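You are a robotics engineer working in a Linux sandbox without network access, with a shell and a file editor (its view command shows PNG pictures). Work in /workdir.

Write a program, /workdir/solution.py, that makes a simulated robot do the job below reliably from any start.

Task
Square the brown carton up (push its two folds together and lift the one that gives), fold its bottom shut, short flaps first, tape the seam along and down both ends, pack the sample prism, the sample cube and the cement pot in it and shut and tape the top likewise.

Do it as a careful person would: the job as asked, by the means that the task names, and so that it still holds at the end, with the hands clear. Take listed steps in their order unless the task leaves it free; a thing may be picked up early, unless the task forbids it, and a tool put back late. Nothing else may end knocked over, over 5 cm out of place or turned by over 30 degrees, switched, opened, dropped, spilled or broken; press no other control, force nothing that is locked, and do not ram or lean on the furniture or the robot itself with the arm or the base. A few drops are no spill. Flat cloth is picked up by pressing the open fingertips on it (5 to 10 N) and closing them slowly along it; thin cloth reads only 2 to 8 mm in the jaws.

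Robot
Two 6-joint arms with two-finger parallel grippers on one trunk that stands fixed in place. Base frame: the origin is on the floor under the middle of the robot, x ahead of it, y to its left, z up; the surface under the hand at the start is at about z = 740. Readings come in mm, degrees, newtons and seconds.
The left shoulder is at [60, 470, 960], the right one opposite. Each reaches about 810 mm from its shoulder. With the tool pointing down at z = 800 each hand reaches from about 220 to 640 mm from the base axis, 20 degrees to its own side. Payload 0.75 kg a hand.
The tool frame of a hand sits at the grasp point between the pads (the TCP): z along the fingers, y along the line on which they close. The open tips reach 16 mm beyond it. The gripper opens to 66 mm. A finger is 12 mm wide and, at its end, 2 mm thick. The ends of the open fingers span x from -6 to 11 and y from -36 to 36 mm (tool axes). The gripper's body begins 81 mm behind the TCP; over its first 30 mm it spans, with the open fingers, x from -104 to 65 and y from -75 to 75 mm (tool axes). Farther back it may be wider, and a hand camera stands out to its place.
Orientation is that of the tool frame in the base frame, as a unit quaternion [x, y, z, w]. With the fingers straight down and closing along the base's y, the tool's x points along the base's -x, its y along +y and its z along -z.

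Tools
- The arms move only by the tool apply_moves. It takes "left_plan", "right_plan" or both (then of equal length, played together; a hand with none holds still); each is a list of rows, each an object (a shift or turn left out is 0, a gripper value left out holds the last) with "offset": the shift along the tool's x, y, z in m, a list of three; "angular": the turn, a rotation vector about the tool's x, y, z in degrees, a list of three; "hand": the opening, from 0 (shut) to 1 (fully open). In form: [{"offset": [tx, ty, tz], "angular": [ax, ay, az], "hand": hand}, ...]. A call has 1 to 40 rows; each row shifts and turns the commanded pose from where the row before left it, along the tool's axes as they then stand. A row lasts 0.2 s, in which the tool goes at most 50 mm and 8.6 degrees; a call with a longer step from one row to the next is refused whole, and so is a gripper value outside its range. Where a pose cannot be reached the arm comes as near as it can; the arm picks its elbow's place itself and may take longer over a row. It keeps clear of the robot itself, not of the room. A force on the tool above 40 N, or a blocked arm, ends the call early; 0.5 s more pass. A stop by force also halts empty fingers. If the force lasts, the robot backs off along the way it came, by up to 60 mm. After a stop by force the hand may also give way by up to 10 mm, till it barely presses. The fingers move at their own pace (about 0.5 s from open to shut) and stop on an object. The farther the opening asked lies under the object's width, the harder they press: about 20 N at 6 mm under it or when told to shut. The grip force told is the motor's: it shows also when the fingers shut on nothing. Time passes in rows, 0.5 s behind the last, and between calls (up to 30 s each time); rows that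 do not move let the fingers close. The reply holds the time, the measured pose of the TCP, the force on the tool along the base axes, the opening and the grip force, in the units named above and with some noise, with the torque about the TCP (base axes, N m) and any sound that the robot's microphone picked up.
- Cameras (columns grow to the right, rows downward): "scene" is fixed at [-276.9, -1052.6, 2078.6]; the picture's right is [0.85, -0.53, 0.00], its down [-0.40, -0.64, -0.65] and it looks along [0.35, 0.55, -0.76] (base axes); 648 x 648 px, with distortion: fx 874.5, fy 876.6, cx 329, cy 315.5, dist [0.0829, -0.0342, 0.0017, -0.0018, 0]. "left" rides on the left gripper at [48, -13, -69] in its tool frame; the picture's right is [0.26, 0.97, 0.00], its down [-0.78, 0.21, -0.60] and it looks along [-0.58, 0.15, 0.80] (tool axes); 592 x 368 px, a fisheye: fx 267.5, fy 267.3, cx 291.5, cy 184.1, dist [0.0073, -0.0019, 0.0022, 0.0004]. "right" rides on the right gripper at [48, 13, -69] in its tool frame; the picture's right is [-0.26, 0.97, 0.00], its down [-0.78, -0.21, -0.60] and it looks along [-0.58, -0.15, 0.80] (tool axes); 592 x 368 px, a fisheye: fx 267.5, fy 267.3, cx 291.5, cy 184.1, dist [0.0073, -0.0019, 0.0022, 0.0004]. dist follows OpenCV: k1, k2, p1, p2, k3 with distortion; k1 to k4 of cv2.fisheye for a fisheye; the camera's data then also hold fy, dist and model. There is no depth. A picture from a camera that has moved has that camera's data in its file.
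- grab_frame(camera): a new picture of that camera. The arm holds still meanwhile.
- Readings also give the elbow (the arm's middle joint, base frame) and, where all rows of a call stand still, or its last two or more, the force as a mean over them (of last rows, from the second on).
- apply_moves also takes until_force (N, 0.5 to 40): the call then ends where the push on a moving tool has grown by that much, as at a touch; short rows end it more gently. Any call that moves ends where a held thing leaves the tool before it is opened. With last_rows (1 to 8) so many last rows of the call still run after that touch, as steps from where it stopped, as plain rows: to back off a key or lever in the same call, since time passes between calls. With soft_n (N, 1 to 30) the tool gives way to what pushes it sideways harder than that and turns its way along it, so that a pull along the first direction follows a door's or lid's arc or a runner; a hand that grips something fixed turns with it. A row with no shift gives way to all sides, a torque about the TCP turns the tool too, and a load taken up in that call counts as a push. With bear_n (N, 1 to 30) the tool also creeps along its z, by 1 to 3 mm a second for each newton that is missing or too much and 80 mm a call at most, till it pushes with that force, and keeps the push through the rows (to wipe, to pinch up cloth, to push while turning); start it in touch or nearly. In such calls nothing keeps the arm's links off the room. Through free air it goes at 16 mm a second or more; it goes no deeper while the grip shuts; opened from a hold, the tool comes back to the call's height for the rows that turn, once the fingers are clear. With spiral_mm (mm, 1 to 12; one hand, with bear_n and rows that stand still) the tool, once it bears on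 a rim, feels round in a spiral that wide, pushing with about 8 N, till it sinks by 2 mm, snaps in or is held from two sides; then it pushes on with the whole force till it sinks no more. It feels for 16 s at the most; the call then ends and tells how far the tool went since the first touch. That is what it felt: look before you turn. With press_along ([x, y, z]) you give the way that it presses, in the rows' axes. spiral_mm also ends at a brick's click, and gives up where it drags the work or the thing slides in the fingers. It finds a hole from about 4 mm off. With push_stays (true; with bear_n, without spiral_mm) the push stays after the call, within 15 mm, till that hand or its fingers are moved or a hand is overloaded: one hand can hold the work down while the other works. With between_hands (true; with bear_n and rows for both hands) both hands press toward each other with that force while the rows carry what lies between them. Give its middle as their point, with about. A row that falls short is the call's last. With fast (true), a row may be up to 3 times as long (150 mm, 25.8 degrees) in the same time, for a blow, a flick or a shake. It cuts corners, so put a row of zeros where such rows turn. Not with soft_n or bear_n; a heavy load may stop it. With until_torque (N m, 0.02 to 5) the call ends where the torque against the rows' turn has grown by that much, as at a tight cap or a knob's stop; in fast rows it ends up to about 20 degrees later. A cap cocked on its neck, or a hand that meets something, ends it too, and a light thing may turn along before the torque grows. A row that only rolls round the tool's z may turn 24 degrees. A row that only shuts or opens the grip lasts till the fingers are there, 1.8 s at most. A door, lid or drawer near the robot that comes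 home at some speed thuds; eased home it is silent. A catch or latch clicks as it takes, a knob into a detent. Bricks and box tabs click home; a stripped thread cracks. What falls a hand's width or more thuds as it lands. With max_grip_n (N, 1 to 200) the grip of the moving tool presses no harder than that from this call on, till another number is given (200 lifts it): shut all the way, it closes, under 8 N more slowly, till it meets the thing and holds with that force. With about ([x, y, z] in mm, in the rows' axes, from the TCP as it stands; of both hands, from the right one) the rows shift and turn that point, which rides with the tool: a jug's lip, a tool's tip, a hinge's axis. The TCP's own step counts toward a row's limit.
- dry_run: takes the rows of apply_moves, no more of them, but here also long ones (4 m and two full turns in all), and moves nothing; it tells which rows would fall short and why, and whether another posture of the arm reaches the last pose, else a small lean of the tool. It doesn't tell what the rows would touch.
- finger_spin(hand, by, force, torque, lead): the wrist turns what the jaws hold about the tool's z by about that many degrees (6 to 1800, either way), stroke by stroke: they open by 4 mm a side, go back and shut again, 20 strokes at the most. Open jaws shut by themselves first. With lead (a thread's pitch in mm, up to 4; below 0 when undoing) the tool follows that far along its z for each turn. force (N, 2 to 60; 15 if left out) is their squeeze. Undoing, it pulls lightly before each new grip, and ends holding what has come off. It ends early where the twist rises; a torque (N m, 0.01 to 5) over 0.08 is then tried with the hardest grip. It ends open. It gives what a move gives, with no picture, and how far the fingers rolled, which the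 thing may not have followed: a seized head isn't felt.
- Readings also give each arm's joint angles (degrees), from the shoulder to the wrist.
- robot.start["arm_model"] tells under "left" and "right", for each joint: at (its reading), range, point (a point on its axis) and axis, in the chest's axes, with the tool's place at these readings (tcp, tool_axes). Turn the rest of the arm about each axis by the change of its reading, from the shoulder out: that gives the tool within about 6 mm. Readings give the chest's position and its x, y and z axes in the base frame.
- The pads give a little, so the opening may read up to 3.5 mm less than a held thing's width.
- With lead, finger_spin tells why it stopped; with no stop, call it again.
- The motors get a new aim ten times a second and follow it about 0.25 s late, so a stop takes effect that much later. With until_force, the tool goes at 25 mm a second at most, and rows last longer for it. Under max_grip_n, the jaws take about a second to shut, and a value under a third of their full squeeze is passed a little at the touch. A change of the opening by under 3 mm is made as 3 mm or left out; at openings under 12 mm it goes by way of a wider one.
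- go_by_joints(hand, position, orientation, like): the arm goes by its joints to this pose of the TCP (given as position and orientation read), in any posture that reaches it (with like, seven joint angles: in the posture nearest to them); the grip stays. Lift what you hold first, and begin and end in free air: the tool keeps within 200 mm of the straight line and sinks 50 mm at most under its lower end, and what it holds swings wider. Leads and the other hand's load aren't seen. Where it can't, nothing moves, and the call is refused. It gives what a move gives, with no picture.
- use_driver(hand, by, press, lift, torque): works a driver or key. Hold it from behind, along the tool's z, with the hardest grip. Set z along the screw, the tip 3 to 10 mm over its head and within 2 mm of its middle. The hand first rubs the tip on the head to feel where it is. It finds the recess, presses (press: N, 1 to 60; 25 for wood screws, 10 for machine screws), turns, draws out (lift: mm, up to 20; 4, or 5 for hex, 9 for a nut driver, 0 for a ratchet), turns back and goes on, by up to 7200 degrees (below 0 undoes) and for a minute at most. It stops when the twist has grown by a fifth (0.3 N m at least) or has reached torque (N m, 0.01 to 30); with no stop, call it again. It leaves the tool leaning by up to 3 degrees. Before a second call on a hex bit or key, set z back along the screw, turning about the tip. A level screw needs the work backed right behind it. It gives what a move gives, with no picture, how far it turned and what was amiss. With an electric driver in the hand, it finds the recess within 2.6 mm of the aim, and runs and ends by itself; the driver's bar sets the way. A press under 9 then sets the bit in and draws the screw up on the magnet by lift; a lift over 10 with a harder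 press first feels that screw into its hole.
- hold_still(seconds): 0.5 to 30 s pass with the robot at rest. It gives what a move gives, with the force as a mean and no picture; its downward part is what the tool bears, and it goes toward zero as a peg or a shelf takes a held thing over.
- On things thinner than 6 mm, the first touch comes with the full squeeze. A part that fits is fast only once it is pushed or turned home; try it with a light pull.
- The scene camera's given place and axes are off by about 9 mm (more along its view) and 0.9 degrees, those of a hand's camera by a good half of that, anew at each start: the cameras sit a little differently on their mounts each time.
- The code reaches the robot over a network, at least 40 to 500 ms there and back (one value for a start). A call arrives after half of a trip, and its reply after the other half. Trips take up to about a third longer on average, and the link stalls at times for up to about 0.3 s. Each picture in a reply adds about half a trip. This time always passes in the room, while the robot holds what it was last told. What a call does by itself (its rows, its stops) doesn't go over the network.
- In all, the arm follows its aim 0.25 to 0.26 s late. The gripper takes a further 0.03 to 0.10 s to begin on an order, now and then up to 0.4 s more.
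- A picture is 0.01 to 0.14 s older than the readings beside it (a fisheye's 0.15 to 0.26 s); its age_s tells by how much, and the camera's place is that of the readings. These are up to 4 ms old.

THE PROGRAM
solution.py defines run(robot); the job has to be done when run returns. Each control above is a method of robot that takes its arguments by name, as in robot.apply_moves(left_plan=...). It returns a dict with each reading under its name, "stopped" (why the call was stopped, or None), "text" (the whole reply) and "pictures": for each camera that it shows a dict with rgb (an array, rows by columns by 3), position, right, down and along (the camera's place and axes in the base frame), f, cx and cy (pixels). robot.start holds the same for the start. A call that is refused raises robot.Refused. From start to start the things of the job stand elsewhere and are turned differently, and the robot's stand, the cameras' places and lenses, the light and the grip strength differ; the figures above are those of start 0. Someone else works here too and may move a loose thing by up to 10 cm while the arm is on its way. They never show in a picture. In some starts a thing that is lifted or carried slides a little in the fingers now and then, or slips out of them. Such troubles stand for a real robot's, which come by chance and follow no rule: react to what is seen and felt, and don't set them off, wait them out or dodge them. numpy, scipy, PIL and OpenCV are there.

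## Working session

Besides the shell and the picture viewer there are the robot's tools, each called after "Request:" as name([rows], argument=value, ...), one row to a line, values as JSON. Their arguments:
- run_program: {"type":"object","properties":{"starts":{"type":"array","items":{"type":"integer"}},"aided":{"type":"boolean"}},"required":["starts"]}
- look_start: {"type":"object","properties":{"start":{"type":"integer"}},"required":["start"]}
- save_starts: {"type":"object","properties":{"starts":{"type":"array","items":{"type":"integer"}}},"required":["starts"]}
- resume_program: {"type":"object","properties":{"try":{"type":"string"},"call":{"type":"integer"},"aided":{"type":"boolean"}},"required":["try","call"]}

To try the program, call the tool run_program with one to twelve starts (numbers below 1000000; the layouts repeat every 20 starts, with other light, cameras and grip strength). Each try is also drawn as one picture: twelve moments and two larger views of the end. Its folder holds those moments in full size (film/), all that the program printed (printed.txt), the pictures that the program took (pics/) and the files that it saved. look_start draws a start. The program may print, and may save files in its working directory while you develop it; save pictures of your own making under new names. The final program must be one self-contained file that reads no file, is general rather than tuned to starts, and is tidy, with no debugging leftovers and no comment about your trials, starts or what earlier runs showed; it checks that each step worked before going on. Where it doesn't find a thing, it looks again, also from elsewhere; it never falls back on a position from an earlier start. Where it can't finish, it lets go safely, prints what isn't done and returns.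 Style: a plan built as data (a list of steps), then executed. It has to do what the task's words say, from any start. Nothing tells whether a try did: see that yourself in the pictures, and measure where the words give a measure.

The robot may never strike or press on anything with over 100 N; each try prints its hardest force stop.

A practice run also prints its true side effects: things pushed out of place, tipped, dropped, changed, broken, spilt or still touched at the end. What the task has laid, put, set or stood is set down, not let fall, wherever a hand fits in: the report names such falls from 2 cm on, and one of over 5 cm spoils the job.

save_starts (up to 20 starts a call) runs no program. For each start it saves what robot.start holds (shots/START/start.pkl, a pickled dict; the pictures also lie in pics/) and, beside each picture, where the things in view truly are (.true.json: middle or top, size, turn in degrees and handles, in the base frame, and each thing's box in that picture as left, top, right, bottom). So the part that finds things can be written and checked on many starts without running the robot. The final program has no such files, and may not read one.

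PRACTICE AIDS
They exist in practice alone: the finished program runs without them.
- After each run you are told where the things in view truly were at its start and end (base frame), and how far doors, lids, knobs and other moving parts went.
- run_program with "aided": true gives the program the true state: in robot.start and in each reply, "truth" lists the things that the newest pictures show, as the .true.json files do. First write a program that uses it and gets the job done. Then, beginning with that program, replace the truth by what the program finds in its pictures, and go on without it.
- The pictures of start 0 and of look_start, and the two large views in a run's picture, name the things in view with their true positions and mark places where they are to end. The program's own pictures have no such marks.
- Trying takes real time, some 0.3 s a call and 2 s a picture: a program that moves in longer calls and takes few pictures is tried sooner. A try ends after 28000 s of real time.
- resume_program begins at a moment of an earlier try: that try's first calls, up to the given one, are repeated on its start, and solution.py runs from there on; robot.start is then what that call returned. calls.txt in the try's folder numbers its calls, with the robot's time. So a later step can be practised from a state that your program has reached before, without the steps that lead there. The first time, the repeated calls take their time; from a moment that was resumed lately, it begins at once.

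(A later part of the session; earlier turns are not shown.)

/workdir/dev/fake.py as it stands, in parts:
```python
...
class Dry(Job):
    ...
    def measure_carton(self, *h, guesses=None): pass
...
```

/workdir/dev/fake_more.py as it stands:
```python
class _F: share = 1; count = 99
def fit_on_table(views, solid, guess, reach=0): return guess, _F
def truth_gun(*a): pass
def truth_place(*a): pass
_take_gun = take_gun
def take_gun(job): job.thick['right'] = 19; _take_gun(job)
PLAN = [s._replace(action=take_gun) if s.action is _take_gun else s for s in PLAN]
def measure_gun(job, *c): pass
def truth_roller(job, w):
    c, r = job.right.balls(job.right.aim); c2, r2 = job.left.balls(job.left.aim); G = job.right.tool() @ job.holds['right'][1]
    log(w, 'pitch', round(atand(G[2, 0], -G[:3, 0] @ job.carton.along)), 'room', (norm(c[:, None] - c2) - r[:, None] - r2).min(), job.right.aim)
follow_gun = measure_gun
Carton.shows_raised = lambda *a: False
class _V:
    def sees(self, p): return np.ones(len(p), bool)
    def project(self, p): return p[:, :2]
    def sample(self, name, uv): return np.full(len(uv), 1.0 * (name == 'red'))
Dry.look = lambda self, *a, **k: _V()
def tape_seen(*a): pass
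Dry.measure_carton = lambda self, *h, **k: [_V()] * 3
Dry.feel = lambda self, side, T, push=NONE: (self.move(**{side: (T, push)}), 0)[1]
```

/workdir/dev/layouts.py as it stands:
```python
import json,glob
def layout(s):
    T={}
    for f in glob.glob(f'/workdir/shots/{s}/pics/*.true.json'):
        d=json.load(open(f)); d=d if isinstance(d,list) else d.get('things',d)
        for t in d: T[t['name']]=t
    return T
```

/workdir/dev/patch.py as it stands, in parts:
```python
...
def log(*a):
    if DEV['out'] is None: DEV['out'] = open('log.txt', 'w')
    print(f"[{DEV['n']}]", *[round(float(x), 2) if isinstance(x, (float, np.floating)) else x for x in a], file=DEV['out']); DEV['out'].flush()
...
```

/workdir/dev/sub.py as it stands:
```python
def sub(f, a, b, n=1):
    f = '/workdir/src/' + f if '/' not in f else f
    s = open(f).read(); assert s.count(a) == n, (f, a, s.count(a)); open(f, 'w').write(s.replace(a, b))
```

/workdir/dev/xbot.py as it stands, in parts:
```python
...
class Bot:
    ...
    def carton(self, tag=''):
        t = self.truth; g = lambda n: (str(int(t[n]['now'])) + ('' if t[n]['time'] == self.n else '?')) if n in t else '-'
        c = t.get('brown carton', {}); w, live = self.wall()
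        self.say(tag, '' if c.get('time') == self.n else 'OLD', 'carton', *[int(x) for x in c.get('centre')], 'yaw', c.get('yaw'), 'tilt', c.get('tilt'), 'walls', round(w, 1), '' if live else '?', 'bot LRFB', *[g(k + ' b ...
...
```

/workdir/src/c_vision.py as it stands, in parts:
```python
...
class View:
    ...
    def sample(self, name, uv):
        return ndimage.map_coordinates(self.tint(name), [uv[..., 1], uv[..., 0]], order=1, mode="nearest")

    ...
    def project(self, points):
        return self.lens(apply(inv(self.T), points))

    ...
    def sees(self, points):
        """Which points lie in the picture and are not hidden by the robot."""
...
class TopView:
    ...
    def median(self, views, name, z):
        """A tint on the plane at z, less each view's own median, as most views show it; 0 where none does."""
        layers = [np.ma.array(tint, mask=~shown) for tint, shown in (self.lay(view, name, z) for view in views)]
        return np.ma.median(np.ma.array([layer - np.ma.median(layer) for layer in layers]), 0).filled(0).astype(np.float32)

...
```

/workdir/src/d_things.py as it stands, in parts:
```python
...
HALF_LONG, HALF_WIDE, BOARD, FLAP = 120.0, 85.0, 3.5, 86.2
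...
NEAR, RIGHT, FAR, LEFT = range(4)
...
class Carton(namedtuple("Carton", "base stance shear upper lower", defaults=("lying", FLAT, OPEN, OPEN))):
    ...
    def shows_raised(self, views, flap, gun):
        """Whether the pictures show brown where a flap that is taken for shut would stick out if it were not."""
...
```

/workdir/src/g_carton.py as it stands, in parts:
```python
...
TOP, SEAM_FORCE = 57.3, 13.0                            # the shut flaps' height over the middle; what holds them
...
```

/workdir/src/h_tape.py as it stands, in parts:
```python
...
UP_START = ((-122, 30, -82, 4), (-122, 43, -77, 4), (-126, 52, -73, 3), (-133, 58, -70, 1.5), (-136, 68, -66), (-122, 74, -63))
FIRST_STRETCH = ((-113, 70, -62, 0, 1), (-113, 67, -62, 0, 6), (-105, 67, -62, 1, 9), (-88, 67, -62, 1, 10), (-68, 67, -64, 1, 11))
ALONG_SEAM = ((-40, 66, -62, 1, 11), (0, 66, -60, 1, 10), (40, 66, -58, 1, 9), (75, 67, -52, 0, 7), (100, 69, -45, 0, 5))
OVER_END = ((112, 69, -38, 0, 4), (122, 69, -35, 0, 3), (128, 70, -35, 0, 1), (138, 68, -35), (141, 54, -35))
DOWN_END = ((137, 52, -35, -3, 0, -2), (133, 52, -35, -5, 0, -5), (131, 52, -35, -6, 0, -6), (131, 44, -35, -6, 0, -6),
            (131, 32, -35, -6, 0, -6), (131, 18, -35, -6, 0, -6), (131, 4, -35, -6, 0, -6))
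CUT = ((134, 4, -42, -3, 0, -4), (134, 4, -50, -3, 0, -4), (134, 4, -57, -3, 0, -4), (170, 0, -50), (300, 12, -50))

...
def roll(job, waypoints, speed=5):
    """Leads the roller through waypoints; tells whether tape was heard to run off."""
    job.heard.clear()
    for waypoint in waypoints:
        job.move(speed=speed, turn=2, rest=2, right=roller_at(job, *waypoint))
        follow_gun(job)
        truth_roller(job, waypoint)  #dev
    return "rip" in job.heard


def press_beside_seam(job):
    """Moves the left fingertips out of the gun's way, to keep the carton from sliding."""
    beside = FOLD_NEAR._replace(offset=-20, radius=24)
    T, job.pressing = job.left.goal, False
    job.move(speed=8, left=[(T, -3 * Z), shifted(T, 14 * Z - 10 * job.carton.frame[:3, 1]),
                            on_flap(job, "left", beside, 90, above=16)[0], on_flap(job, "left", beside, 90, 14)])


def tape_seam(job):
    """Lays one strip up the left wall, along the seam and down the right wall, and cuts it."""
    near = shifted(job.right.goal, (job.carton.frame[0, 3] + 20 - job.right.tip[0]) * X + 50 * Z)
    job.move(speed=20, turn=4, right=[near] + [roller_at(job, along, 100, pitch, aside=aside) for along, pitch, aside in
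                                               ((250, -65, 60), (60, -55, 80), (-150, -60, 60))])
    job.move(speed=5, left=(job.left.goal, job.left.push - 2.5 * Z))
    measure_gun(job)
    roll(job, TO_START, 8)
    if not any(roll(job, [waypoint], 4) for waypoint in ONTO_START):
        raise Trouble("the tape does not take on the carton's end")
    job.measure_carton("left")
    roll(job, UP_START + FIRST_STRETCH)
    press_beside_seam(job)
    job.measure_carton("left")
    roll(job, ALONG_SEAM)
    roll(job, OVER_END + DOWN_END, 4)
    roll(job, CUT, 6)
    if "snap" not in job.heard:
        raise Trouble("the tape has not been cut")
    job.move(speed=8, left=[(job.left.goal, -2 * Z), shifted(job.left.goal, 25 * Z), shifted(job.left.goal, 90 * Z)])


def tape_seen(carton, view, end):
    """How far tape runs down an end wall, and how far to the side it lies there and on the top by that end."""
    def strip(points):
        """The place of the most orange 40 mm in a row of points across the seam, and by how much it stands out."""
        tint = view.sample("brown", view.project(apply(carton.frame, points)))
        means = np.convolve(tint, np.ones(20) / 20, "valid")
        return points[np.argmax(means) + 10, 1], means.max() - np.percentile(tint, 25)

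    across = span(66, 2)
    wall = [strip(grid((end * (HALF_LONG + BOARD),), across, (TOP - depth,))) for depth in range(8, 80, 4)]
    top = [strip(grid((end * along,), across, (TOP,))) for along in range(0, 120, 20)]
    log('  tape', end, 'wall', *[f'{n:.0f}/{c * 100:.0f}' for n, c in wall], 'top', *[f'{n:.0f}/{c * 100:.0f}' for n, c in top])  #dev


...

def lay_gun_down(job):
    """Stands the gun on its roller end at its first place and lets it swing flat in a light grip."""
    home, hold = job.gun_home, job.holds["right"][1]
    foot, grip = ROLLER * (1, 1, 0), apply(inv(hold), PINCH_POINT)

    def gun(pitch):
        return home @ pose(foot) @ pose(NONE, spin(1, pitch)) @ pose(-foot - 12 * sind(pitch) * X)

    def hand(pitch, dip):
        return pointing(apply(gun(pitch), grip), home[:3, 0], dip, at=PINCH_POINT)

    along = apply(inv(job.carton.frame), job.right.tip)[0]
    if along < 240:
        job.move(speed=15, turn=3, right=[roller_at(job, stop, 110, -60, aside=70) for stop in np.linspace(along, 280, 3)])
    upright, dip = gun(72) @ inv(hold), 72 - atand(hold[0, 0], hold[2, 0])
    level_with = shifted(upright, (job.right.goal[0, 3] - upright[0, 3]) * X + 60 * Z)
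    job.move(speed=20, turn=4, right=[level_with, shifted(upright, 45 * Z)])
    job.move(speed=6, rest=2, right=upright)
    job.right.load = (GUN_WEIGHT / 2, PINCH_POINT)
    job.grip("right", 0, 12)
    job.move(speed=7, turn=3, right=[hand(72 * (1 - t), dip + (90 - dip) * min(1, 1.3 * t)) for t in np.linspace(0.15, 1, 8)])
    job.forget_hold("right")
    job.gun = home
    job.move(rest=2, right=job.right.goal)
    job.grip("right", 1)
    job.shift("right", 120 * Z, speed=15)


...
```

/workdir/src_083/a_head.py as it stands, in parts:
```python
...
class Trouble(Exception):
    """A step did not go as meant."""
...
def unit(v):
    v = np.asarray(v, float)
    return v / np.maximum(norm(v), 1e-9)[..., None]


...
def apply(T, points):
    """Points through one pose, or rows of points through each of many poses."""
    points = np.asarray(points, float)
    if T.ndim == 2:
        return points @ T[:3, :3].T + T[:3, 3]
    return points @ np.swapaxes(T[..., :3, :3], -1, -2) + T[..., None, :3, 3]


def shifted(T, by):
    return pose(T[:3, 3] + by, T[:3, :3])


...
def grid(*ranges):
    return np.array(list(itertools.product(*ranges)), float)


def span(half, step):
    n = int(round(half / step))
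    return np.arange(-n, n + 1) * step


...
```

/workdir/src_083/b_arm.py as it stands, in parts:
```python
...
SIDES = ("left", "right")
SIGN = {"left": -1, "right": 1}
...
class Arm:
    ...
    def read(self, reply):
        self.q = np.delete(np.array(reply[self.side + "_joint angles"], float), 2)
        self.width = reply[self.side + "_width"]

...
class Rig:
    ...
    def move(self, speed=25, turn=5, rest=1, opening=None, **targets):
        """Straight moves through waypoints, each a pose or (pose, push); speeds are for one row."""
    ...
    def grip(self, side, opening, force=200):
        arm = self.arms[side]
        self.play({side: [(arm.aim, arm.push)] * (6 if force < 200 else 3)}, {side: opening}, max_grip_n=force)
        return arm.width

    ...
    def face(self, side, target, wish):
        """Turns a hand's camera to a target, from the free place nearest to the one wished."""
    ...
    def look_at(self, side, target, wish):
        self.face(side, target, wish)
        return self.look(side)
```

```bash
cd /workdir && cat > /tmp/e.py <<'E'
exec(open('/workdir/dev/sub.py').read())
s=open('/workdir/src/h_tape.py').read()
a=s.index("def tape_seen"); b=s.index('def lay_gun_down')
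s=s[:a]+'''def bare_places(carton, views):
    """The places along the seam and down the end walls that look no other than the card beside them."""
    places = [(along, TOP, Z) for along in span(108, 18)]
    places += [(end * (HALF_LONG + BOARD), TOP - depth, end * carton.along) for end in (-1, 1) for depth in (12, 22, 32)]
    band, bare = span(14, 2), []
    for along, height, outward in places:
        points, contrasts = apply(carton.frame, grid((along,), np.r_[band, band / 2 - 44, band / 2 + 44], (height,))), []
        for view in views:
            if view.sees(points).all() and unit(view.T[:3, 3] - points[0]) @ outward > 0.2:
                tape, near, far = np.median(view.sample("brown", view.project(points)).reshape(3, -1), 1)
                contrasts.append(min(abs(tape - near), abs(tape - far)))
        log('  tape', along, height, np.round(100 * np.array(contrasts)))  #dev
        if contrasts and max(contrasts) < 0.045:
            bare.append((along, height))
    return bare


def check_tape(job):
    """Looks at the strip from above and from both ends."""
    frame = job.carton.frame
    for side in SIDES:
        job.grip(side, 1)
    above = job.look_at("right", apply(frame, (-50, 0, TOP)), apply(frame, (30, 0, TOP + 220)))
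    for side, end in reversed(SIGN.items()):
        job.face(side, apply(frame, (90 * end, 0, TOP)), apply(frame, (290 * end, 0, TOP + 130)))
    views = job.measure_carton(*SIDES)
    if any(job.carton.shows_raised(views, flap, job.gun) for flap in (NEAR, FAR)):
        raise Trouble("the tape does not hold the flaps")
    if bare_places(job.carton, views + [above]):
        raise Trouble("the tape does not run all the way")


'''+s[b:]
open('/workdir/src/h_tape.py','w').write(s)
sub('h_tape.py','''"""Leads the roller through waypoints; tells whether tape was heard to run off."""''','''"""Leads the roller through waypoints; gives the sounds heard: "rip" as tape runs off, "snap" as it parts."""''')
sub('h_tape.py','''    return "rip" in job.heard
''','''    return set(job.heard)
''')
sub('h_tape.py','''any(roll(job, [waypoint], 4) for''','''any("rip" in roll(job, [waypoint], 4) for''')
sub('h_tape.py','''    roll(job, UP_START + FIRST_STRETCH)
    press_beside_seam(job)
    job.measure_carton("left")
    roll(job, ALONG_SEAM)
    roll(job, OVER_END + DOWN_END, 4)
    roll(job, CUT, 6)
    if "snap" not in job.heard:
        raise Trouble("the tape has not been cut")
    job.move(speed=8, left=[(job.left.goal, -2 * Z), shifted(job.left.goal, 25 * Z), shifted(job.left.goal, 90 * Z)])
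''','''    heard = roll(job, UP_START + FIRST_STRETCH)
    press_beside_seam(job)
    job.measure_carton("left")
    heard |= roll(job, ALONG_SEAM) | roll(job, OVER_END + DOWN_END, 4)
    cut = "snap" in roll(job, CUT, 5)
    job.move(speed=8, left=[(job.left.goal, -2 * Z), shifted(job.left.goal, 25 * Z), shifted(job.left.goal, 90 * Z)])
    if "snap" in heard or not cut:
        raise Trouble("the tape has not gone on in one strip")
''')
sub('h_tape.py''',''', (131, 18, -35, -6, 0, -6), (131, 4, -35, -6, 0, -6))
CUT = ((134, 4, -42, -3, 0, -4), (134, 4, -50, -3, 0, -4), (134, 4, -57, -3, 0, -4), (170, 0, -50), (300, 12, -50))''',''', (131, 18, -35, -6, 0, -6))
CUT = ((131, 6, -35, -6, 0, -6), (134, 6, -42, -3, 0, -4), (134, 6, -50, -3, 0, -4), (134, 6, -57, -3, 0, -4), (170, 2, -50),
       (300, 12, -50))''')
E
python3 /tmp/e.py; python3 dev/fake.py 0,5 2>&1 | tail -5; dev/build
```

```text
  File "<string>", line 1547, in make_room
  File "<string>", line 1537, in arrange
  File "<string>", line 1467, in take
  File "<string>", line 1438, in hover_over
TypeError: look_again() got an unexpected keyword argument 'least'
```

```bash
cd /workdir && cat dev/fake.py | head -70
```

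```text
"""Kinematic dry run on the true layouts: python3 dev/fake.py LAYOUTS [from step] [-v]"""
import sys
exec(open('/workdir/dev/lib.py').read()); exec(open('/workdir/dev/layouts.py').read())
VERBOSE[0] = '-v' in sys.argv
KNOWN = pickle.load(open('/workdir/dev/known.pkl', 'rb'))
class Dry(Job):
    worst = {}
    def call(self, control, **a):
        self.n += 1
        for s, arm in self.arms.items():
            for r in a.get(s + '_plan', []):
                if norm(vec(*r['offset'])) > .05 or norm(vec(*r['angular'])) > 8.6: print('   LONG ROW', self.step, r)
                if 'hand' in r: arm.width = max(66 * r['hand'], self.thick.get(s, 0) if r['hand'] == 0 else 0)
            arm.q = arm.aim.copy()
        if any(p in a for p in ('right_plan',)) and self.step.startswith('tape'): self.heard += ['rip', 'snap']
        return dict(stopped=None)
    def play(self, paths, openings=None, **o):
        for s, path in paths.items():
            q = np.array([p[0] for p in path]); c, r = self.arms[s].balls(q)
            d = {'platform': (box_distance(*PLATFORM, c) - r).min(), 'table': (box_distance(*TABLE_TOP, c[:, -13:-5]) - r[-13:-5]).min(), 'margin': joint_margin(q).min(), 'stretch': 604 - max(self.arms[s].stretch(self.arms[s].tool(x)) for x in q)}
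            for g in GOODS:
                if g.name in self.places and self.step not in ('make room',) and 'pack' not in self.step: d['goods'] = min(d.get('goods', 99), (box_distance(*g.solid.bounds(self.places[g.name]), c) - r).min())
            o_ = SIDES[s == 'left']; qo = np.array([paths[o_][min(i, len(paths[o_]) - 1)][0] for i in range(len(path))]) if o_ in paths else np.tile(self.arms[o_].aim, (len(q), 1))
            c2, r2 = self.arms[o_].balls(qo); d['other'] = (norm(c[:, :, None] - c2[:, None]) - r[:, None] - r2).min()
            for k, v in d.items():
                if v < {'margin': 4, 'stretch': 4}.get(k, 3): self.worst[self.step, s[0], k] = round(min(v, self.worst.get((self.step, s[0], k), 99)), 1)
        Job.play(self, paths, openings, **o)
    def look(self, camera): return None
    def measure_carton(self, *h, guesses=None): pass
    def find_goods(self, goods): pass
    def find_gun(self): self.gun = self.gun_home
def look_again(job, good, reach=0): job.thick['left'] = 2 * good.half[1] - 2; return 0
def truth_hold(*a): pass
exec(open('/workdir/dev/fake_more.py').read())
def dry(s):
    T = layout(s); job = Dry(NoRobot); job.n = 0; job.thick = {}; job.worst = {}
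    for a in job.arms.values(): a.q = HOME.copy(); a.let_be()
    P = lambda t: level(*t[0][:2], TABLE, t[1]); k = KNOWN[s]
    job.carton = Carton(P(k['brown carton'])); job.gun = job.gun_home = P(k['blue tape gun']); job.edges = k.get('edges', (230, 330))
    job.places = {g.name: P(k[g.name]) for g in GOODS}
    far = apply(job.carton.base, grid((-120, 290), (142,), (0,)))[:, 0].max()
    job.unknown = {"beyond": (pose((far + 300, -250, 870)), vec(300, 350, 140))}
    acts = []
    for f in ('pull_in',):
        if not hasattr(globals()[f], 'orig'):
            def wrapf(f=f, o=globals()[f]):
                def w(job, good, *a): o(job, good, *a); job.acts.append(f"{f[:4]} {good.name.split()[1]} {np.round(job.places[good.name][:2, 3]).astype(int)}")
                w.orig = o; return w
            globals()[f] = wrapf()
    job.acts = acts
    for step in PLAN[2:]:
        job.step = step.name
        try: step.action(job, *step.arguments)
        except Trouble as t:
            print(s, 'TROUBLE in', step.name, t); 
            if VERBOSE[0]: traceback.print_exc()
            break
    print(s, job.n, 'calls', *acts * ('-a' in sys.argv), {' '.join(k): float(v) for k, v in job.worst.items()})
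for s in (range(20) if sys.argv[1] == 'all' else map(int, sys.argv[1].split(','))): dry(s)
```

Request:
run_program(starts=[9,12,3,4], aided=true)

```text
start 9: the program ran to its end; ended at 1760 s after 1050 calls; force stops 0; side effects: none; picture: runs/088_start9/film.png
truly, at the start (base frame, mm): brown carton middle [359.0, -145.0, 742.0], turned -55.0 degrees; sample prism middle [501.0, 235.0, 760.0], turned -130.0 degrees; brown carton inside top [318.0, -173.0, 828.0], turned -55.0 degrees; sample cube middle [297.0, 252.0, 765.0], turned -109.0 degrees; cement pot middle [487.0, 65.0, 763.0], turned 34.0 degrees; brown carton left bottom flap middle [261.0, -170.0, 749.0], turned to 0.0 degrees (shut 90.0, open 0.0); brown carton left wall middle [339.0, -116.0, 749.0], turned to 2.0 degrees (shut 90.0, open 0.0); brown carton front bottom flap middle [277.0, -201.0, 742.0], turned to 0.0 degrees (shut 90.0, open 0.0); brown carton left top flap middle [417.0, -62.0, 749.0], turned to 0.0 degrees (shut 90.0, open 0.0); brown carton front top flap middle [440.0, -88.0, 742.0], turned to 0.0 degrees (shut 90.0, open 0.0); brown carton back bottom flap middle [374.0, -340.0, 752.0], turned to 0.0 degrees (shut 90.0, open 0.0); brown carton back wall middle [455.0, -284.0, 752.0], turned to 178.0 degrees (shut 90.0, open 0.0); brown carton right bottom flap middle [397.0, -367.0, 745.0], turned to -0.0 degrees (shut 90.0, open 0.0); brown carton back top flap middle [537.0, -228.0, 752.0], turned to 0.0 degrees (shut 90.0, open 0.0); brown carton right wall middle [475.0, -313.0, 745.0], turned to 2.0 degrees (shut 90.0, open 0.0)
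truly, at the end (base frame, mm): brown carton middle [406.0, -80.0, 797.0], turned -90.0 degrees; blue tape gun middle [460.0, -501.0, 769.0], turned 0.0 degrees; brown carton right top flap middle [319.0, -159.0, 848.0], turned to 91.2 degrees (shut 90.0, open 0.0)
truly, parts that move: brown carton left bottom flap turns from 90 (shut) to 0 (open) degrees: 0 at the start, 0 to 160.3 on the way, 89.7 at the end; brown carton left wall turns from 90 (shut) to 0 (open) degrees: 2 at the start, 2 to 134.2 on the way, 89.9 at the end; brown carton front bottom flap turns from 90 (shut) to 0 (open) degrees: 0 at the start, 0 to 90.7 on the way, 90 at the end; brown carton left top flap turns from 90 (shut) to 0 (open) degrees: 0 at the start, 0 to 114.5 on the way, 90 at the end; brown carton front top flap turns from 90 (shut) to 0 (open) degrees: 0 at the start, -0.3 to 90.7 on the way, 90 at the end; brown carton back bottom flap turns from 90 (shut) to 0 (open) degrees: 0 at the start, 0 to 90.7 on the way, 90 at the end; brown carton back wall turns from 90 (shut) to 0 (open) degrees: 178 at the start, 45.8 to 178 on the way, 90.1 at the end; brown carton right bottom flap turns from 90 (shut) to 0 (open) degrees: -0 at the start, -0 to 157.8 on the way, 89.7 at the end

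start 12: the program ran to its end; ended at 1166 s after 822 calls; force stops 0; side effects: none; picture: runs/088_start12/film.png
truly, at the start (base frame, mm): brown carton middle [264.0, -231.0, 742.0], turned -101.0 degrees; sample prism middle [405.0, 203.0, 760.0], turned 169.0 degrees; brown carton inside top [215.0, -222.0, 828.0], turned -101.0 degrees; sample cube middle [340.0, -43.0, 765.0], turned -169.0 degrees; cement pot middle [319.0, 97.0, 763.0], turned 141.0 degrees; brown carton left wall middle [271.0, -197.0, 749.0], turned to 2.0 degrees (shut 90.0, open 0.0); brown carton left top flap middle [364.0, -216.0, 749.0], turned to 0.0 degrees (shut 90.0, open 0.0); brown carton front top flap middle [361.0, -251.0, 742.0], turned to 0.0 degrees (shut 90.0, open 0.0); brown carton back top flap middle [327.0, -417.0, 752.0], turned to 0.0 degrees (shut 90.0, open 0.0); brown carton back wall middle [230.0, -398.0, 752.0], turned to 178.0 degrees (shut 90.0, open 0.0); brown carton left bottom flap middle [177.0, -178.0, 749.0], turned to 0.0 degrees (shut 90.0, open 0.0); brown carton right top flap middle [316.0, -451.0, 745.0], turned to -0.0 degrees (shut 90.0, open 0.0); brown carton right wall middle [223.0, -433.0, 745.0], turned to 2.0 degrees (shut 90.0, open 0.0); brown carton front bottom flap middle [167.0, -212.0, 742.0], turned to 0.0 degrees (shut 90.0, open 0.0); brown carton back bottom flap middle [133.0, -378.0, 752.0], turned to 0.0 degrees (shut 90.0, open 0.0); leaflet middle [636.0, -195.0, 873.0], turned -69.0 degrees
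truly, at the end (base frame, mm): brown carton middle [252.0, -131.0, 881.0], turned -84.0 degrees; sample prism middle [431.0, 191.0, 760.0], turned 98.0 degrees; brown carton inside top [339.0, -121.0, 931.0], turned -84.0 degrees; sample cube middle [521.0, 234.0, 765.0], turned -117.0 degrees; cement pot middle [522.0, 131.0, 763.0], turned -161.0 degrees; brown carton right bottom flap middle [347.0, -200.0, 933.0], turned to 90.6 degrees (shut 90.0, open 0.0); brown carton right wall middle [352.0, -243.0, 881.0], turned to 89.6 degrees (shut 90.0, open 0.0); brown carton front bottom flap middle [295.0, -126.0, 937.0], turned to 90.3 degrees (shut 90.0, open 0.0); brown carton back bottom flap middle [382.0, -118.0, 937.0], turned to 90.3 degrees (shut 90.0, open 0.0); brown carton right top flap middle [352.0, -243.0, 787.0], turned to 0.0 degrees (shut 90.0, open 0.0)
truly, parts that move: brown carton left wall turns from 90 (shut) to 0 (open) degrees: 2 at the start, 2 to 135 on the way, 89.7 at the end; brown carton left top flap turns from 90 (shut) to 0 (open) degrees: 0 at the start, 0 to 0 on the way, 0 at the end; brown carton front top flap turns from 90 (shut) to 0 (open) degrees: 0 at the start, -7.6 to 2 on the way, -0.3 at the end; brown carton back top flap turns from 90 (shut) to 0 (open) degrees: 0 at the start, -0.8 to 3.3 on the way, -0.5 at the end; brown carton back wall turns from 90 (shut) to 0 (open) degrees: 178 at the start, 45 to 178 on the way, 90.4 at the end; brown carton left bottom flap turns from 90 (shut) to 0 (open) degrees: 0 at the start, 0 to 159.9 on the way, 90.6 at the end; brown carton right top flap turns from 90 (shut) to 0 (open) degrees: -0 at the start, -0 to 0.1 on the way, 0 at the end; brown carton right wall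 turns from 90 (shut) to 0 (open) degrees: 2 at the start, 2 to 135 on the way, 89.6 at the end
make room: stopped in row 8 (left hand): the held thing left the tool
tape bottom: the tape has not gone on in one strip
shut bottom: stopped in row 15 (right hand): the held thing left the tool
take gun: the tape gun cannot be found
take gun: the tape gun cannot be found
take gun: the tape gun cannot be found
take gun: the tape gun cannot be found
not done: shut bottom; take gun; tape bottom; gun back; check bottom; turn upright; pack prism; pack cube; pack pot; shut top; take gun again; tape top; gun back again; check top; hands clear

start 3: the program ran to its end; ended at 1261 s after 932 calls; force stops 0; side effects: none; picture: runs/088_start3/film.png
truly, at the start (base frame, mm): brown carton middle [285.0, -77.0, 742.0], turned -86.0 degrees; sample prism middle [542.0, 85.0, 760.0], turned -36.0 degrees; brown carton inside top [236.0, -81.0, 828.0], turned -86.0 degrees; sample cube middle [298.0, 110.0, 765.0], turned -45.0 degrees; cement pot middle [366.0, 203.0, 763.0], turned 167.0 degrees; brown carton back wall middle [296.0, -247.0, 752.0], turned to 178.0 degrees (shut 90.0, open 0.0); brown carton back top flap middle [395.0, -241.0, 752.0], turned to 0.0 degrees (shut 90.0, open 0.0); brown carton left wall middle [283.0, -42.0, 749.0], turned to 2.0 degrees (shut 90.0, open 0.0); brown carton left top flap middle [378.0, -36.0, 749.0], turned to 0.0 degrees (shut 90.0, open 0.0); brown carton front top flap middle [384.0, -71.0, 742.0], turned to 0.0 degrees (shut 90.0, open 0.0); brown carton right wall middle [299.0, -282.0, 745.0], turned to 2.0 degrees (shut 90.0, open 0.0); brown carton back bottom flap middle [198.0, -253.0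, 752.0], turned to 0.0 degrees (shut 90.0, open 0.0); brown carton right top flap middle [393.0, -276.0, 745.0], turned to -0.0 degrees (shut 90.0, open 0.0); brown carton front bottom flap middle [187.0, -84.0, 742.0], turned to 0.0 degrees (shut 90.0, open 0.0); brown carton left bottom flap middle [188.0, -49.0, 749.0], turned to 0.0 degrees (shut 90.0, open 0.0); brown carton right bottom flap middle [204.0, -288.0, 745.0], turned to -0.0 degrees (shut 90.0, open 0.0)
truly, at the end (base frame, mm): brown carton middle [241.0, -127.0, 881.0], turned -86.0 degrees; sample prism middle [465.0, 179.0, 760.0], turned -126.0 degrees; brown carton inside top [328.0, -121.0, 931.0], turned -86.0 degrees; sample cube middle [529.0, 123.0, 765.0], turned -36.0 degrees; cement pot middle [367.0, 270.0, 763.0], turned 144.0 degrees; brown carton right bottom flap middle [335.0, -203.0, 933.0], turned to 89.7 degrees (shut 90.0, open 0.0); brown carton right wall middle [336.0, -246.0, 881.0], turned to 87.8 degrees (shut 90.0, open 0.0); blue tape gun middle [251.0, -420.0, 769.0], turned -91.0 degrees; brown carton back bottom flap middle [372.0, -125.0, 938.0], turned to 89.5 degrees (shut 90.0, open 0.0); brown carton front bottom flap middle [284.0, -124.0, 937.0], turned to 90.0 degrees (shut 90.0, open 0.0); brown carton right top flap middle [336.0, -246.0, 787.0], turned to -0.0 degrees (shut 90.0, open 0.0)
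truly, parts that move: brown carton back wall turns from 90 (shut) to 0 (open) degrees: 178 at the start, 45.6 to 178 on the way, 92.2 at the end; brown carton back top flap turns from 90 (shut) to 0 (open) degrees: 0 at the start, -0.8 to 1 on the way, 0.2 at the end; brown carton left wall turns from 90 (shut) to 0 (open) degrees: 2 at the start, 2 to 134.4 on the way, 87.8 at the end; brown carton left top flap turns from 90 (shut) to 0 (open) degrees: 0 at the start, 0 to 0 on the way, 0 at the end; brown carton front top flap turns from 90 (shut) to 0 (open) degrees: 0 at the start, 0 to 2.3 on the way, 0.7 at the end; brown carton right wall turns from 90 (shut) to 0 (open) degrees: 2 at the start, 2 to 134.4 on the way, 87.8 at the end; brown carton back bottom flap turns from 90 (shut) to 0 (open) degrees: 0 at the start, -1.5 to 90.3 on the way, 89.5 at the end; brown carton right top flap turns from 90 (shut) to 0 (open) degrees: -0 at the start, -0 to -0 on the way, -0 at the end
make room: the sample prism lies too far out to be lifted
tape bottom: the tape does not take on the carton's end
tape bottom: the tape has not gone on in one strip
tape bottom: stopped in row 14 (right hand): the held thing left the tool
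take gun: right hand out of reach, approached as far as the arm can: row 2 (row 2: the arm would meet the robot's body
take gun: right hand out of reach, approached as far as the arm can: row 1 (row 1: the arm would meet the robot's body
take gun: right hand out of reach, approached as far as the arm can: row 1 (row 1: the arm would meet the robot's body
take gun: right hand out of reach, approached as far as the arm can: row 1 (row 1: the arm would meet the robot's body
not done: shut bottom; take gun; tape bottom; gun back; check bottom; turn upright; pack prism; pack cube; pack pot; shut top; take gun again; tape top; gun back again; check top; hands clear

start 4: the program ran to its end; ended at 1652 s after 1139 calls; force stops 0; side effects: none; picture: runs/088_start4/film.png
truly, at the start (base frame, mm): brown carton middle [393.0, -97.0, 742.0], turned -65.0 degrees; sample prism middle [533.0, 240.0, 760.0], turned 53.0 degrees; brown carton inside top [348.0, -118.0, 828.0], turned -65.0 degrees; sample cube middle [423.0, 108.0, 765.0], turned 70.0 degrees; cement pot middle [389.0, 239.0, 763.0], turned 21.0 degrees; brown carton left wall middle [378.0, -65.0, 749.0], turned to 2.0 degrees (shut 90.0, open 0.0); brown carton front bottom flap middle [304.0, -139.0, 742.0], turned to 0.0 degrees (shut 90.0, open 0.0); brown carton left bottom flap middle [292.0, -105.0, 749.0], turned to 0.0 degrees (shut 90.0, open 0.0); brown carton back wall middle [465.0, -251.0, 752.0], turned to 178.0 degrees (shut 90.0, open 0.0); brown carton back bottom flap middle [375.0, -293.0, 752.0], turned to 0.0 degrees (shut 90.0, open 0.0); brown carton front top flap middle [483.0, -56.0, 742.0], turned to 0.0 degrees (shut 90.0, open 0.0); brown carton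 left top flap middle [465.0, -25.0, 749.0], turned to 0.0 degrees (shut 90.0, open 0.0); brown carton right wall middle [480.0, -283.0, 745.0], turned to 2.0 degrees (shut 90.0, open 0.0); brown carton back top flap middle [554.0, -210.0, 752.0], turned to 0.0 degrees (shut 90.0, open 0.0); brown carton right bottom flap middle [393.0, -323.0, 745.0], turned to -0.0 degrees (shut 90.0, open 0.0); brown carton right top flap middle [566.0, -243.0, 745.0], turned to -0.0 degrees (shut 90.0, open 0.0)
truly, at the end (base frame, mm): brown carton middle [413.0, -77.0, 797.0], turned -90.0 degrees; blue tape gun middle [493.0, -514.0, 769.0], turned 19.0 degrees; brown carton right top flap middle [327.0, -156.0, 849.0], turned to 90.5 degrees (shut 90.0, open 0.0)
truly, parts that move: brown carton left wall turns from 90 (shut) to 0 (open) degrees: 2 at the start, 2 to 134.4 on the way, 89.8 at the end; brown carton front bottom flap turns from 90 (shut) to 0 (open) degrees: 0 at the start, 0 to 90.5 on the way, 90 at the end; brown carton left bottom flap turns from 90 (shut) to 0 (open) degrees: 0 at the start, 0 to 159.6 on the way, 89.7 at the end; brown carton back wall turns from 90 (shut) to 0 (open) degrees: 178 at the start, 45.6 to 178 on the way, 90.2 at the end; brown carton back bottom flap turns from 90 (shut) to 0 (open) degrees: 0 at the start, 0 to 90.6 on the way, 90 at the end; brown carton front top flap turns from 90 (shut) to 0 (open) degrees: 0 at the start, -0.5 to 90.7 on the way, 90 at the end; brown carton left top flap turns from 90 (shut) to 0 (open) degrees: 0 at the start, -1.3 to 112.1 on the way, 90 at the end; brown carton right wall turns from 90 (shut) to 0 (open) degrees: 2 at the start, 2 to 134.4 on the way, 89.8 at the end
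pack cube: stopped in row 6 (left hand): the held thing left the tool
pack pot: the cement pot is no longer under the hand
```

```bash
cd /workdir && dev/r runs/088_start12 | cut -c1-120 | head -48; grep -n "held thing left" -B3 -A6 runs/088_start12/log.txt | cut -c1-200 | tail -12
```

```text
stopped in row 8 (left hand): the held thing left the tool  
(-156,70,-68) sw 24.0/22.8 rk -0.2 at [-156 -3 70] pitch -68 true [-158 2 72] [] 144, 0.82
(-156,40,-78) sw 24.2/22.4 rk -0.0 at [-155 -2 40] pitch -77 true [-156 4 43] [] 134, 0.73
(-156,15,-86) sw 24.3/22.7 rk 0.0 at [-156 -2 11] pitch -79 true [-155 4 14] [] 135, 0.78
(-136,15,-86) sw 24.4/23.0 rk 0.2 at [-137 -1 14] pitch -82 true [-137 4 16] [] 132, 0.74
(-120,15,-86,5) sw 24.8/23.0 rk 6.5 at [-136 2 9] pitch -79 true [-138 8 10] [] 99, 0.58
(-112,15,-86,9) sw 25.6/22.3 rk 12.4 at [-128 -5 11] pitch -76 true [-136 8 10] [r] 79, 0.44
(-122,30,-82,4) sw 25.1/22.5 rk 12.0 at [-128 -2 30] pitch -76 true [-137 7 30] [r] 79, 0.47
(-122,43,-77,4) sw 25.3/23.2 rk 10.8 at [-126 -4 42] pitch -75 true [-137 3 42] [r,r] 79, 0.46
(-126,52,-73,3) sw 24.6/22.3 rk 8.7 at [-127 -2 49] pitch -74 true [-138 7 49] [r,r] 77, 0.45
(-133,58,-70,1.5) sw 23.4/21.9 rk 6.0 at [-131 -1 55] pitch -72 true [-136 6 54] [r,r] 73, 0.44
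(-136,68,-66) sw 22.9/21.9 rk 2.1 at [-126 -2 63] pitch -70 true [-134 3 61] [r,r] 84, 0.45
(-122,74,-63) sw 23.6/22.5 rk 0.2 at [-119 -4 73] pitch -64 true [-127 1 71] [r,r] 127, 0.63
(-113,70,-62,0,1) sw 23.5/23.0 rk 0.2 at [-120 -3 73] pitch -61 true [-127 0 70] [r,r] 117, 0.58
(-113,67,-62,0,6) sw 22.7/21.7 rk 2.7 at [-124 -5 65] pitch -60 true [-132 1 62] [r,r,r] 87, 0.49
(-105,67,-62,1,9) sw 22.4/21.3 rk 6.3 at [-124 -10 64] pitch -58 true [-131 -4 61] [r,r,r] 82, 0.48
(-88,67,-62,1,10) sw 23.7/21.1 rk 9.4 at [-113 -23 62] pitch -58 true [-129 -11 61] [r,r,r] 81, 0.48
(-68,67,-64,1,11) sw 23.7/20.5 rk 11.7 at [-79 -4 69] pitch -61 true [-98 11 69] [r,r,r,r] 83, 0.47
(-40,66,-62,1,11) sw 23.7/20.2 rk 11.7 at [-46 1 71] pitch -61 true [-55 16 69] [] 88, 0.38
(0,66,-60,1,10) sw 23.7/20.7 rk 11.7 at [-5 1 71] pitch -59 true [-17 14 70] [] 78, 0.34
(40,66,-58,1,9) sw 23.7/20.2 rk 11.7 at [36 2 71] pitch -57 true [27 17 70] ['snap'] 89, 0.39
(75,67,-52,0,7) sw 23.7/20.5 rk 11.7 at [67 0 73] pitch -50 true [60 15 70] ['snap'] 62, 0.3
(100,69,-45,0,5) sw 23.7/20.3 rk 11.7 at [91 1 77] pitch -43 true [92 16 69] ['snap'] 54, 0.36
(112,69,-38,0,4) sw 23.7/19.9 rk 11.7 at [104 2 78] pitch -36 true [104 18 69] [] 25, 0.21
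(122,69,-35,0,3) sw 23.7/20.2 rk 11.7 at [113 2 79] pitch -33 true [116 18 68] [] 32, 0.27
(128,70,-35,0,1) sw 23.0/21.6 rk -7.9 at [192 6 26] pitch -55 true [177 14 24] [] 84, 0.58
(138,68,-35) sw 24.5/21.6 rk -6.9 at [136 -5 69] pitch -34 true [123 8 68] [] 70, 0.43
(141,54,-35) sw 25.0/22.8 rk -6.1 at [141 3 61] pitch -34 true [129 14 62] [r] 70, 0.41
(137,52,-35,-3,0,-2) sw 26.3/24.3 rk -6.0 at [140 3 62] pitch -34 true [129 13 61] [r] 70, 0.44
(133,52,-35,-5,0,-5) sw 26.7/24.5 rk -6.2 at [135 4 64] pitch -34 true [123 15 64] [r] 73, 0.45
(131,52,-35,-6,0,-6) sw 26.8/25.2 rk -7.0 at [134 7 64] pitch -34 true [123 15 63] [r] 74, 0.46
(131,44,-35,-6,0,-6) sw 26.9/25.3 rk -6.4 at [132 12 63] pitch -33 true [120 20 64] [r] 82, 0.49
(131,32,-35,-6,0,-6) sw 26.9/25.2 rk -2.3 at [126 16 62] pitch -29 true [119 25 64] [r] 111, 0.66
(131,18,-35,-6,0,-6) sw 26.8/26.2 rk 4.0 at [121 18 60] pitch -26 true [116 24 64] [r] 95, 0.6
(131,6,-35,-6,0,-6) sw 26.3/25.7 rk 9.7 at [116 29 62] pitch -24 true [116 33 63] [] 72, 0.47
(134,6,-42,-3,0,-4) sw 26.3/25.5 rk 9.7 at [125 28 47] pitch -37 true [116 33 63] [] 21, 0.2
(134,6,-50,-3,0,-4) sw 26.3/24.7 rk 9.7 at [121 -8 11] pitch -49 true [174 6 -5] [] 71, 0.38
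(134,6,-57,-3,0,-4) sw 26.3/24.2 rk 9.7 at [121 -7 12] pitch -55 true [177 8 3] [] 86, 0.36
(170,2,-50) sw 26.3/24.7 rk 9.7 at [169 -1 2] pitch -50 true [223 13 -12] ['snap'] 72, 0.39
(300,12,-50) sw 26.3/24.7 rk 9.7 at [300 -1 13] pitch -50 true [356 12 -3] ['snap'] 56, 0.34
the tape has not gone on in one strip  56, 0.34
stopped in row 15 (right hand): the held thing left the tool  56, 0.34
the tape gun cannot be found  56, 0.34
the tape gun cannot be found  56, 0.34
the tape gun cannot be found  56, 0.34
the tape gun cannot be found  56, 0.34
--
238-[666] TROUBLE the tape has not gone on in one strip
239-[666] ===== shut bottom clock 865 cpu 74
240-[667]   let go False [-24.72 -64.33 150.38]
241:[673]   ! {'stopped': 'stopped in row 15 (right hand): the held thing left the tool; the commanded pose is now the measured one'}
242:[674] TROUBLE stopped in row 15 (right hand): the held thing left the tool
243-[674] ===== shut bottom clock 883 cpu 74
244-[675]   let go False [-24.46 -64.64 146.9 ]
245-[689]   carton bottom up [ 340.52 -125.42] -84.23 shear 88.0 [90 90 90 90] (18, 'lr', 272, 0.93) front wall [ 254. -131.  882.] | true cent [254.0, -131.0, 881.0] yaw -84.0 tilt 90 89.7 90 90 90 9
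246-[689]   carton bottom up [ 340.46 -124.58] -83.81 shear 89.65 [2 0 0 2] (18, 'lr', 164, 0.54) front wall [ 254. -133.  882.] | true cent [254.0, -131.0, 881.0] yaw -84.0 tilt 90 89.7 90 90 90 90
247-[689]   carton bottom up [ 340.42 -124.6 ] -83.79 shear 89.6 [ 2 22  0 22] (18, 'lr', 166, 0.69) front wall [ 254. -133.  882.] | true cent [254.0, -131.0, 881.0] yaw -84.0 tilt 90 89.7 90 90 90 9
248-[689]   carton bottom up [ 340.44 -124.61] -83.77 shear 89.65 [ 3 45  0 53] (18, 'lr', 180, 0.76) front wall [ 254. -134.  882.] | true cent [254.0, -131.0, 881.0] yaw -84.0 tilt 90 89.7 90 90 90 
```

```bash
cd /workdir && dev/r runs/088_start3 | cut -c1-120 | awk 'NR<=9 || NR>=11' | head -100 | cut -c1-110
```

```text
the sample prism lies too far out to be lifted  
(-156,70,-68) sw 24.7/24.3 rk -3.2 at [-161 3 73] pitch -67 true [-175 7 67] [] 76, 0.47
(-156,40,-78) sw 24.7/24.2 rk -4.1 at [-153 1 41] pitch -79 true [-169 4 34] [] 65, 0.42
(-156,15,-86) sw 24.7/24.3 rk -4.1 at [-155 1 16] pitch -82 true [-171 5 8] [] 56, 0.34
(-136,15,-86) sw 24.7/24.3 rk -4.1 at [-135 0 12] pitch -85 true [-149 4 3] [] 52, 0.32
(-120,15,-86,5) sw 24.7/24.8 rk -4.1 at [-110 7 13] pitch -87 true [-137 9 3] [] 62, 0.32
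(-112,15,-86,9) sw 24.7/23.9 rk -4.1 at [-95 15 11] pitch -88 true [-136 22 1] [] 45, 0.24
(-108,20,-86,10) sw 24.7/24.1 rk -4.1 at [-93 12 14] pitch -87 true [-136 19 3] [] 41, 0.22
the tape does not take on the carton's end  41, 0.22
(-156,40,-78) sw 23.0/21.4 rk -0.6 at [-154 -0 41] pitch -75 true [-159 -2 47] [] 58, 0.33
(-156,15,-86) sw 23.0/22.0 rk -0.6 at [-154 1 16] pitch -78 true [-159 -4 23] [] 41, 0.25
(-136,15,-86) sw 23.0/22.1 rk -0.6 at [-136 1 14] pitch -81 true [-143 -3 21] [] 57, 0.34
(-120,15,-86,5) sw 23.0/21.7 rk -0.6 at [-111 4 13] pitch -83 true [-137 2 19] [] 51, 0.29
(-112,15,-86,9) sw 23.0/21.8 rk -0.6 at [-101 4 9] pitch -84 true [-137 3 14] [r] 52, 0.31
(-122,30,-82,4) sw 23.0/21.3 rk -0.6 at [-114 10 30] pitch -81 true [-137 9 36] [r] 63, 0.34
(-122,43,-77,4) sw 23.0/21.1 rk -0.6 at [-115 6 41] pitch -78 true [-136 7 47] [r] 65, 0.35
(-126,52,-73,3) sw 23.0/21.4 rk -0.6 at [-120 6 49] pitch -74 true [-136 5 56] [r] 64, 0.3
(-133,58,-70,1.5) sw 23.0/21.3 rk -0.6 at [-127 5 55] pitch -71 true [-134 5 60] [r] 67, 0.34
(-136,68,-66) sw 23.0/20.8 rk -0.6 at [-137 1 68] pitch -66 true [-143 2 73] [r] 66, 0.4
(-122,74,-63) sw 23.3/21.3 rk 1.3 at [-131 0 78] pitch -61 true [-128 1 80] [r] 70, 0.42
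(-113,70,-62,0,1) sw 23.3/21.3 rk 1.3 at [-115 -0 69] pitch -62 true [-113 2 72] [r] 62, 0.37
(-113,67,-62,0,6) sw 23.3/21.0 rk 1.3 at [-112 1 66] pitch -62 true [-110 3 69] [r,'snap',r] 65, 0.38
(-105,67,-62,1,9) sw 23.3/21.1 rk 1.3 at [-103 1 63] pitch -62 true [-108 3 69] [r,'snap',r] 64, 0.36
(-88,67,-62,1,10) sw 24.3/21.0 rk 6.2 at [-106 -4 67] pitch -57 true [-97 3 68] [r,'snap',r,r] 69, 0.4
(-68,67,-64,1,11) sw 24.3/20.6 rk 6.2 at [-66 -3 64] pitch -64 true [-69 6 69] [r,'snap',r,r,r] 64, 0.36
(-40,66,-62,1,11) sw 24.3/20.5 rk 6.2 at [-42 -2 64] pitch -62 true [-46 8 69] [r] 65, 0.33
(0,66,-60,1,10) sw 24.3/20.6 rk 6.2 at [0 -0 63] pitch -60 true [-4 9 69] [r,r] 56, 0.28
(40,66,-58,1,9) sw 24.3/21.0 rk 6.2 at [40 -0 63] pitch -58 true [38 8 69] [r,r,r,r] 68, 0.4
(75,67,-52,0,7) sw 22.4/21.2 rk 7.6 at [70 7 66] pitch -51 true [73 7 69] [r,r,r,r,r] 58, 0.56
(100,69,-45,0,5) sw 22.5/21.1 rk 7.5 at [102 -1 67] pitch -45 true [105 0 68] [r,r,r,r,r,r,r] 64, 0.71
(112,69,-38,0,4) sw 23.6/21.0 rk 7.8 at [112 -5 69] pitch -38 true [117 2 68] [] 91, 0.62
(122,69,-35,0,3) sw 23.6/19.9 rk 7.8 at [127 -1 62] pitch -36 true [170 10 31] [] 59, 0.39
(128,70,-35,0,1) sw 22.1/19.9 rk -3.5 at [165 5 38] pitch -47 true [171 10 37] [] 82, 0.45
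(138,68,-35) sw 22.1/20.3 rk -4.3 at [141 2 66] pitch -36 true [146 6 64] [] 88, 0.53
(141,54,-35) sw 22.1/20.0 rk -4.2 at [141 1 55] pitch -35 true [146 6 53] [] 79, 0.46
(137,52,-35,-3,0,-2) sw 22.2/20.3 rk -4.2 at [132 -2 56] pitch -34 true [137 2 53] [] 80, 0.46
(133,52,-35,-5,0,-5) sw 22.1/19.7 rk -4.1 at [131 -1 55] pitch -35 true [137 5 52] [r] 82, 0.47
(131,52,-35,-6,0,-6) sw 22.2/20.6 rk -4.6 at [131 -1 53] pitch -35 true [135 2 52] [r] 80, 0.49
(131,44,-35,-6,0,-6) sw 22.1/20.0 rk -4.5 at [131 -1 45] pitch -35 true [136 4 44] [r] 87, 0.52
(131,32,-35,-6,0,-6) sw 22.0/20.5 rk -4.8 at [132 -1 32] pitch -35 true [135 3 31] [r,r] 82, 0.47
(131,18,-35,-6,0,-6) sw 22.0/19.7 rk -4.7 at [131 -2 18] pitch -35 true [135 4 18] [r,r] 87, 0.47
(131,6,-35,-6,0,-6) sw 22.0/20.3 rk -4.6 at [131 -1 6] pitch -35 true [135 2 6] [r] 85, 0.46
(134,6,-42,-3,0,-4) sw 21.9/20.1 rk -4.6 at [132 -1 7] pitch -42 true [136 3 7] [r] 78, 0.5
(134,6,-50,-3,0,-4) sw 22.2/19.8 rk -4.0 at [131 -3 9] pitch -49 true [137 3 8] [r,'snap'] 49, 0.45
(134,6,-57,-3,0,-4) sw 22.2/19.8 rk -4.0 at [135 -1 6] pitch -57 true [142 5 7] [r,'snap'] 27, 0.35
(170,2,-50) sw 22.2/19.6 rk -4.0 at [172 2 1] pitch -50 true [177 9 1] [r,'snap'] 45, 0.33
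(300,12,-50) sw 22.2/19.7 rk -4.0 at [300 2 13] pitch -50 true [305 10 14] [r,'snap'] 63, 0.4
the tape has not gone on in one strip  63, 0.4
stopped in row 14 (right hand): the held thing left the tool  65, 0.72
right hand out of reach,approached as far as the arm can: row 2 (row 2: the arm would meet the robot's body  6
right hand out of reach,approached as far as the arm can: row 1 (row 1: the arm would meet the robot's body  6
right hand out of reach,approached as far as the arm can: row 1 (row 1: the arm would meet the robot's body  6
right hand out of reach,approached as far as the arm can: row 1 (row 1: the arm would meet the robot's body  6
```

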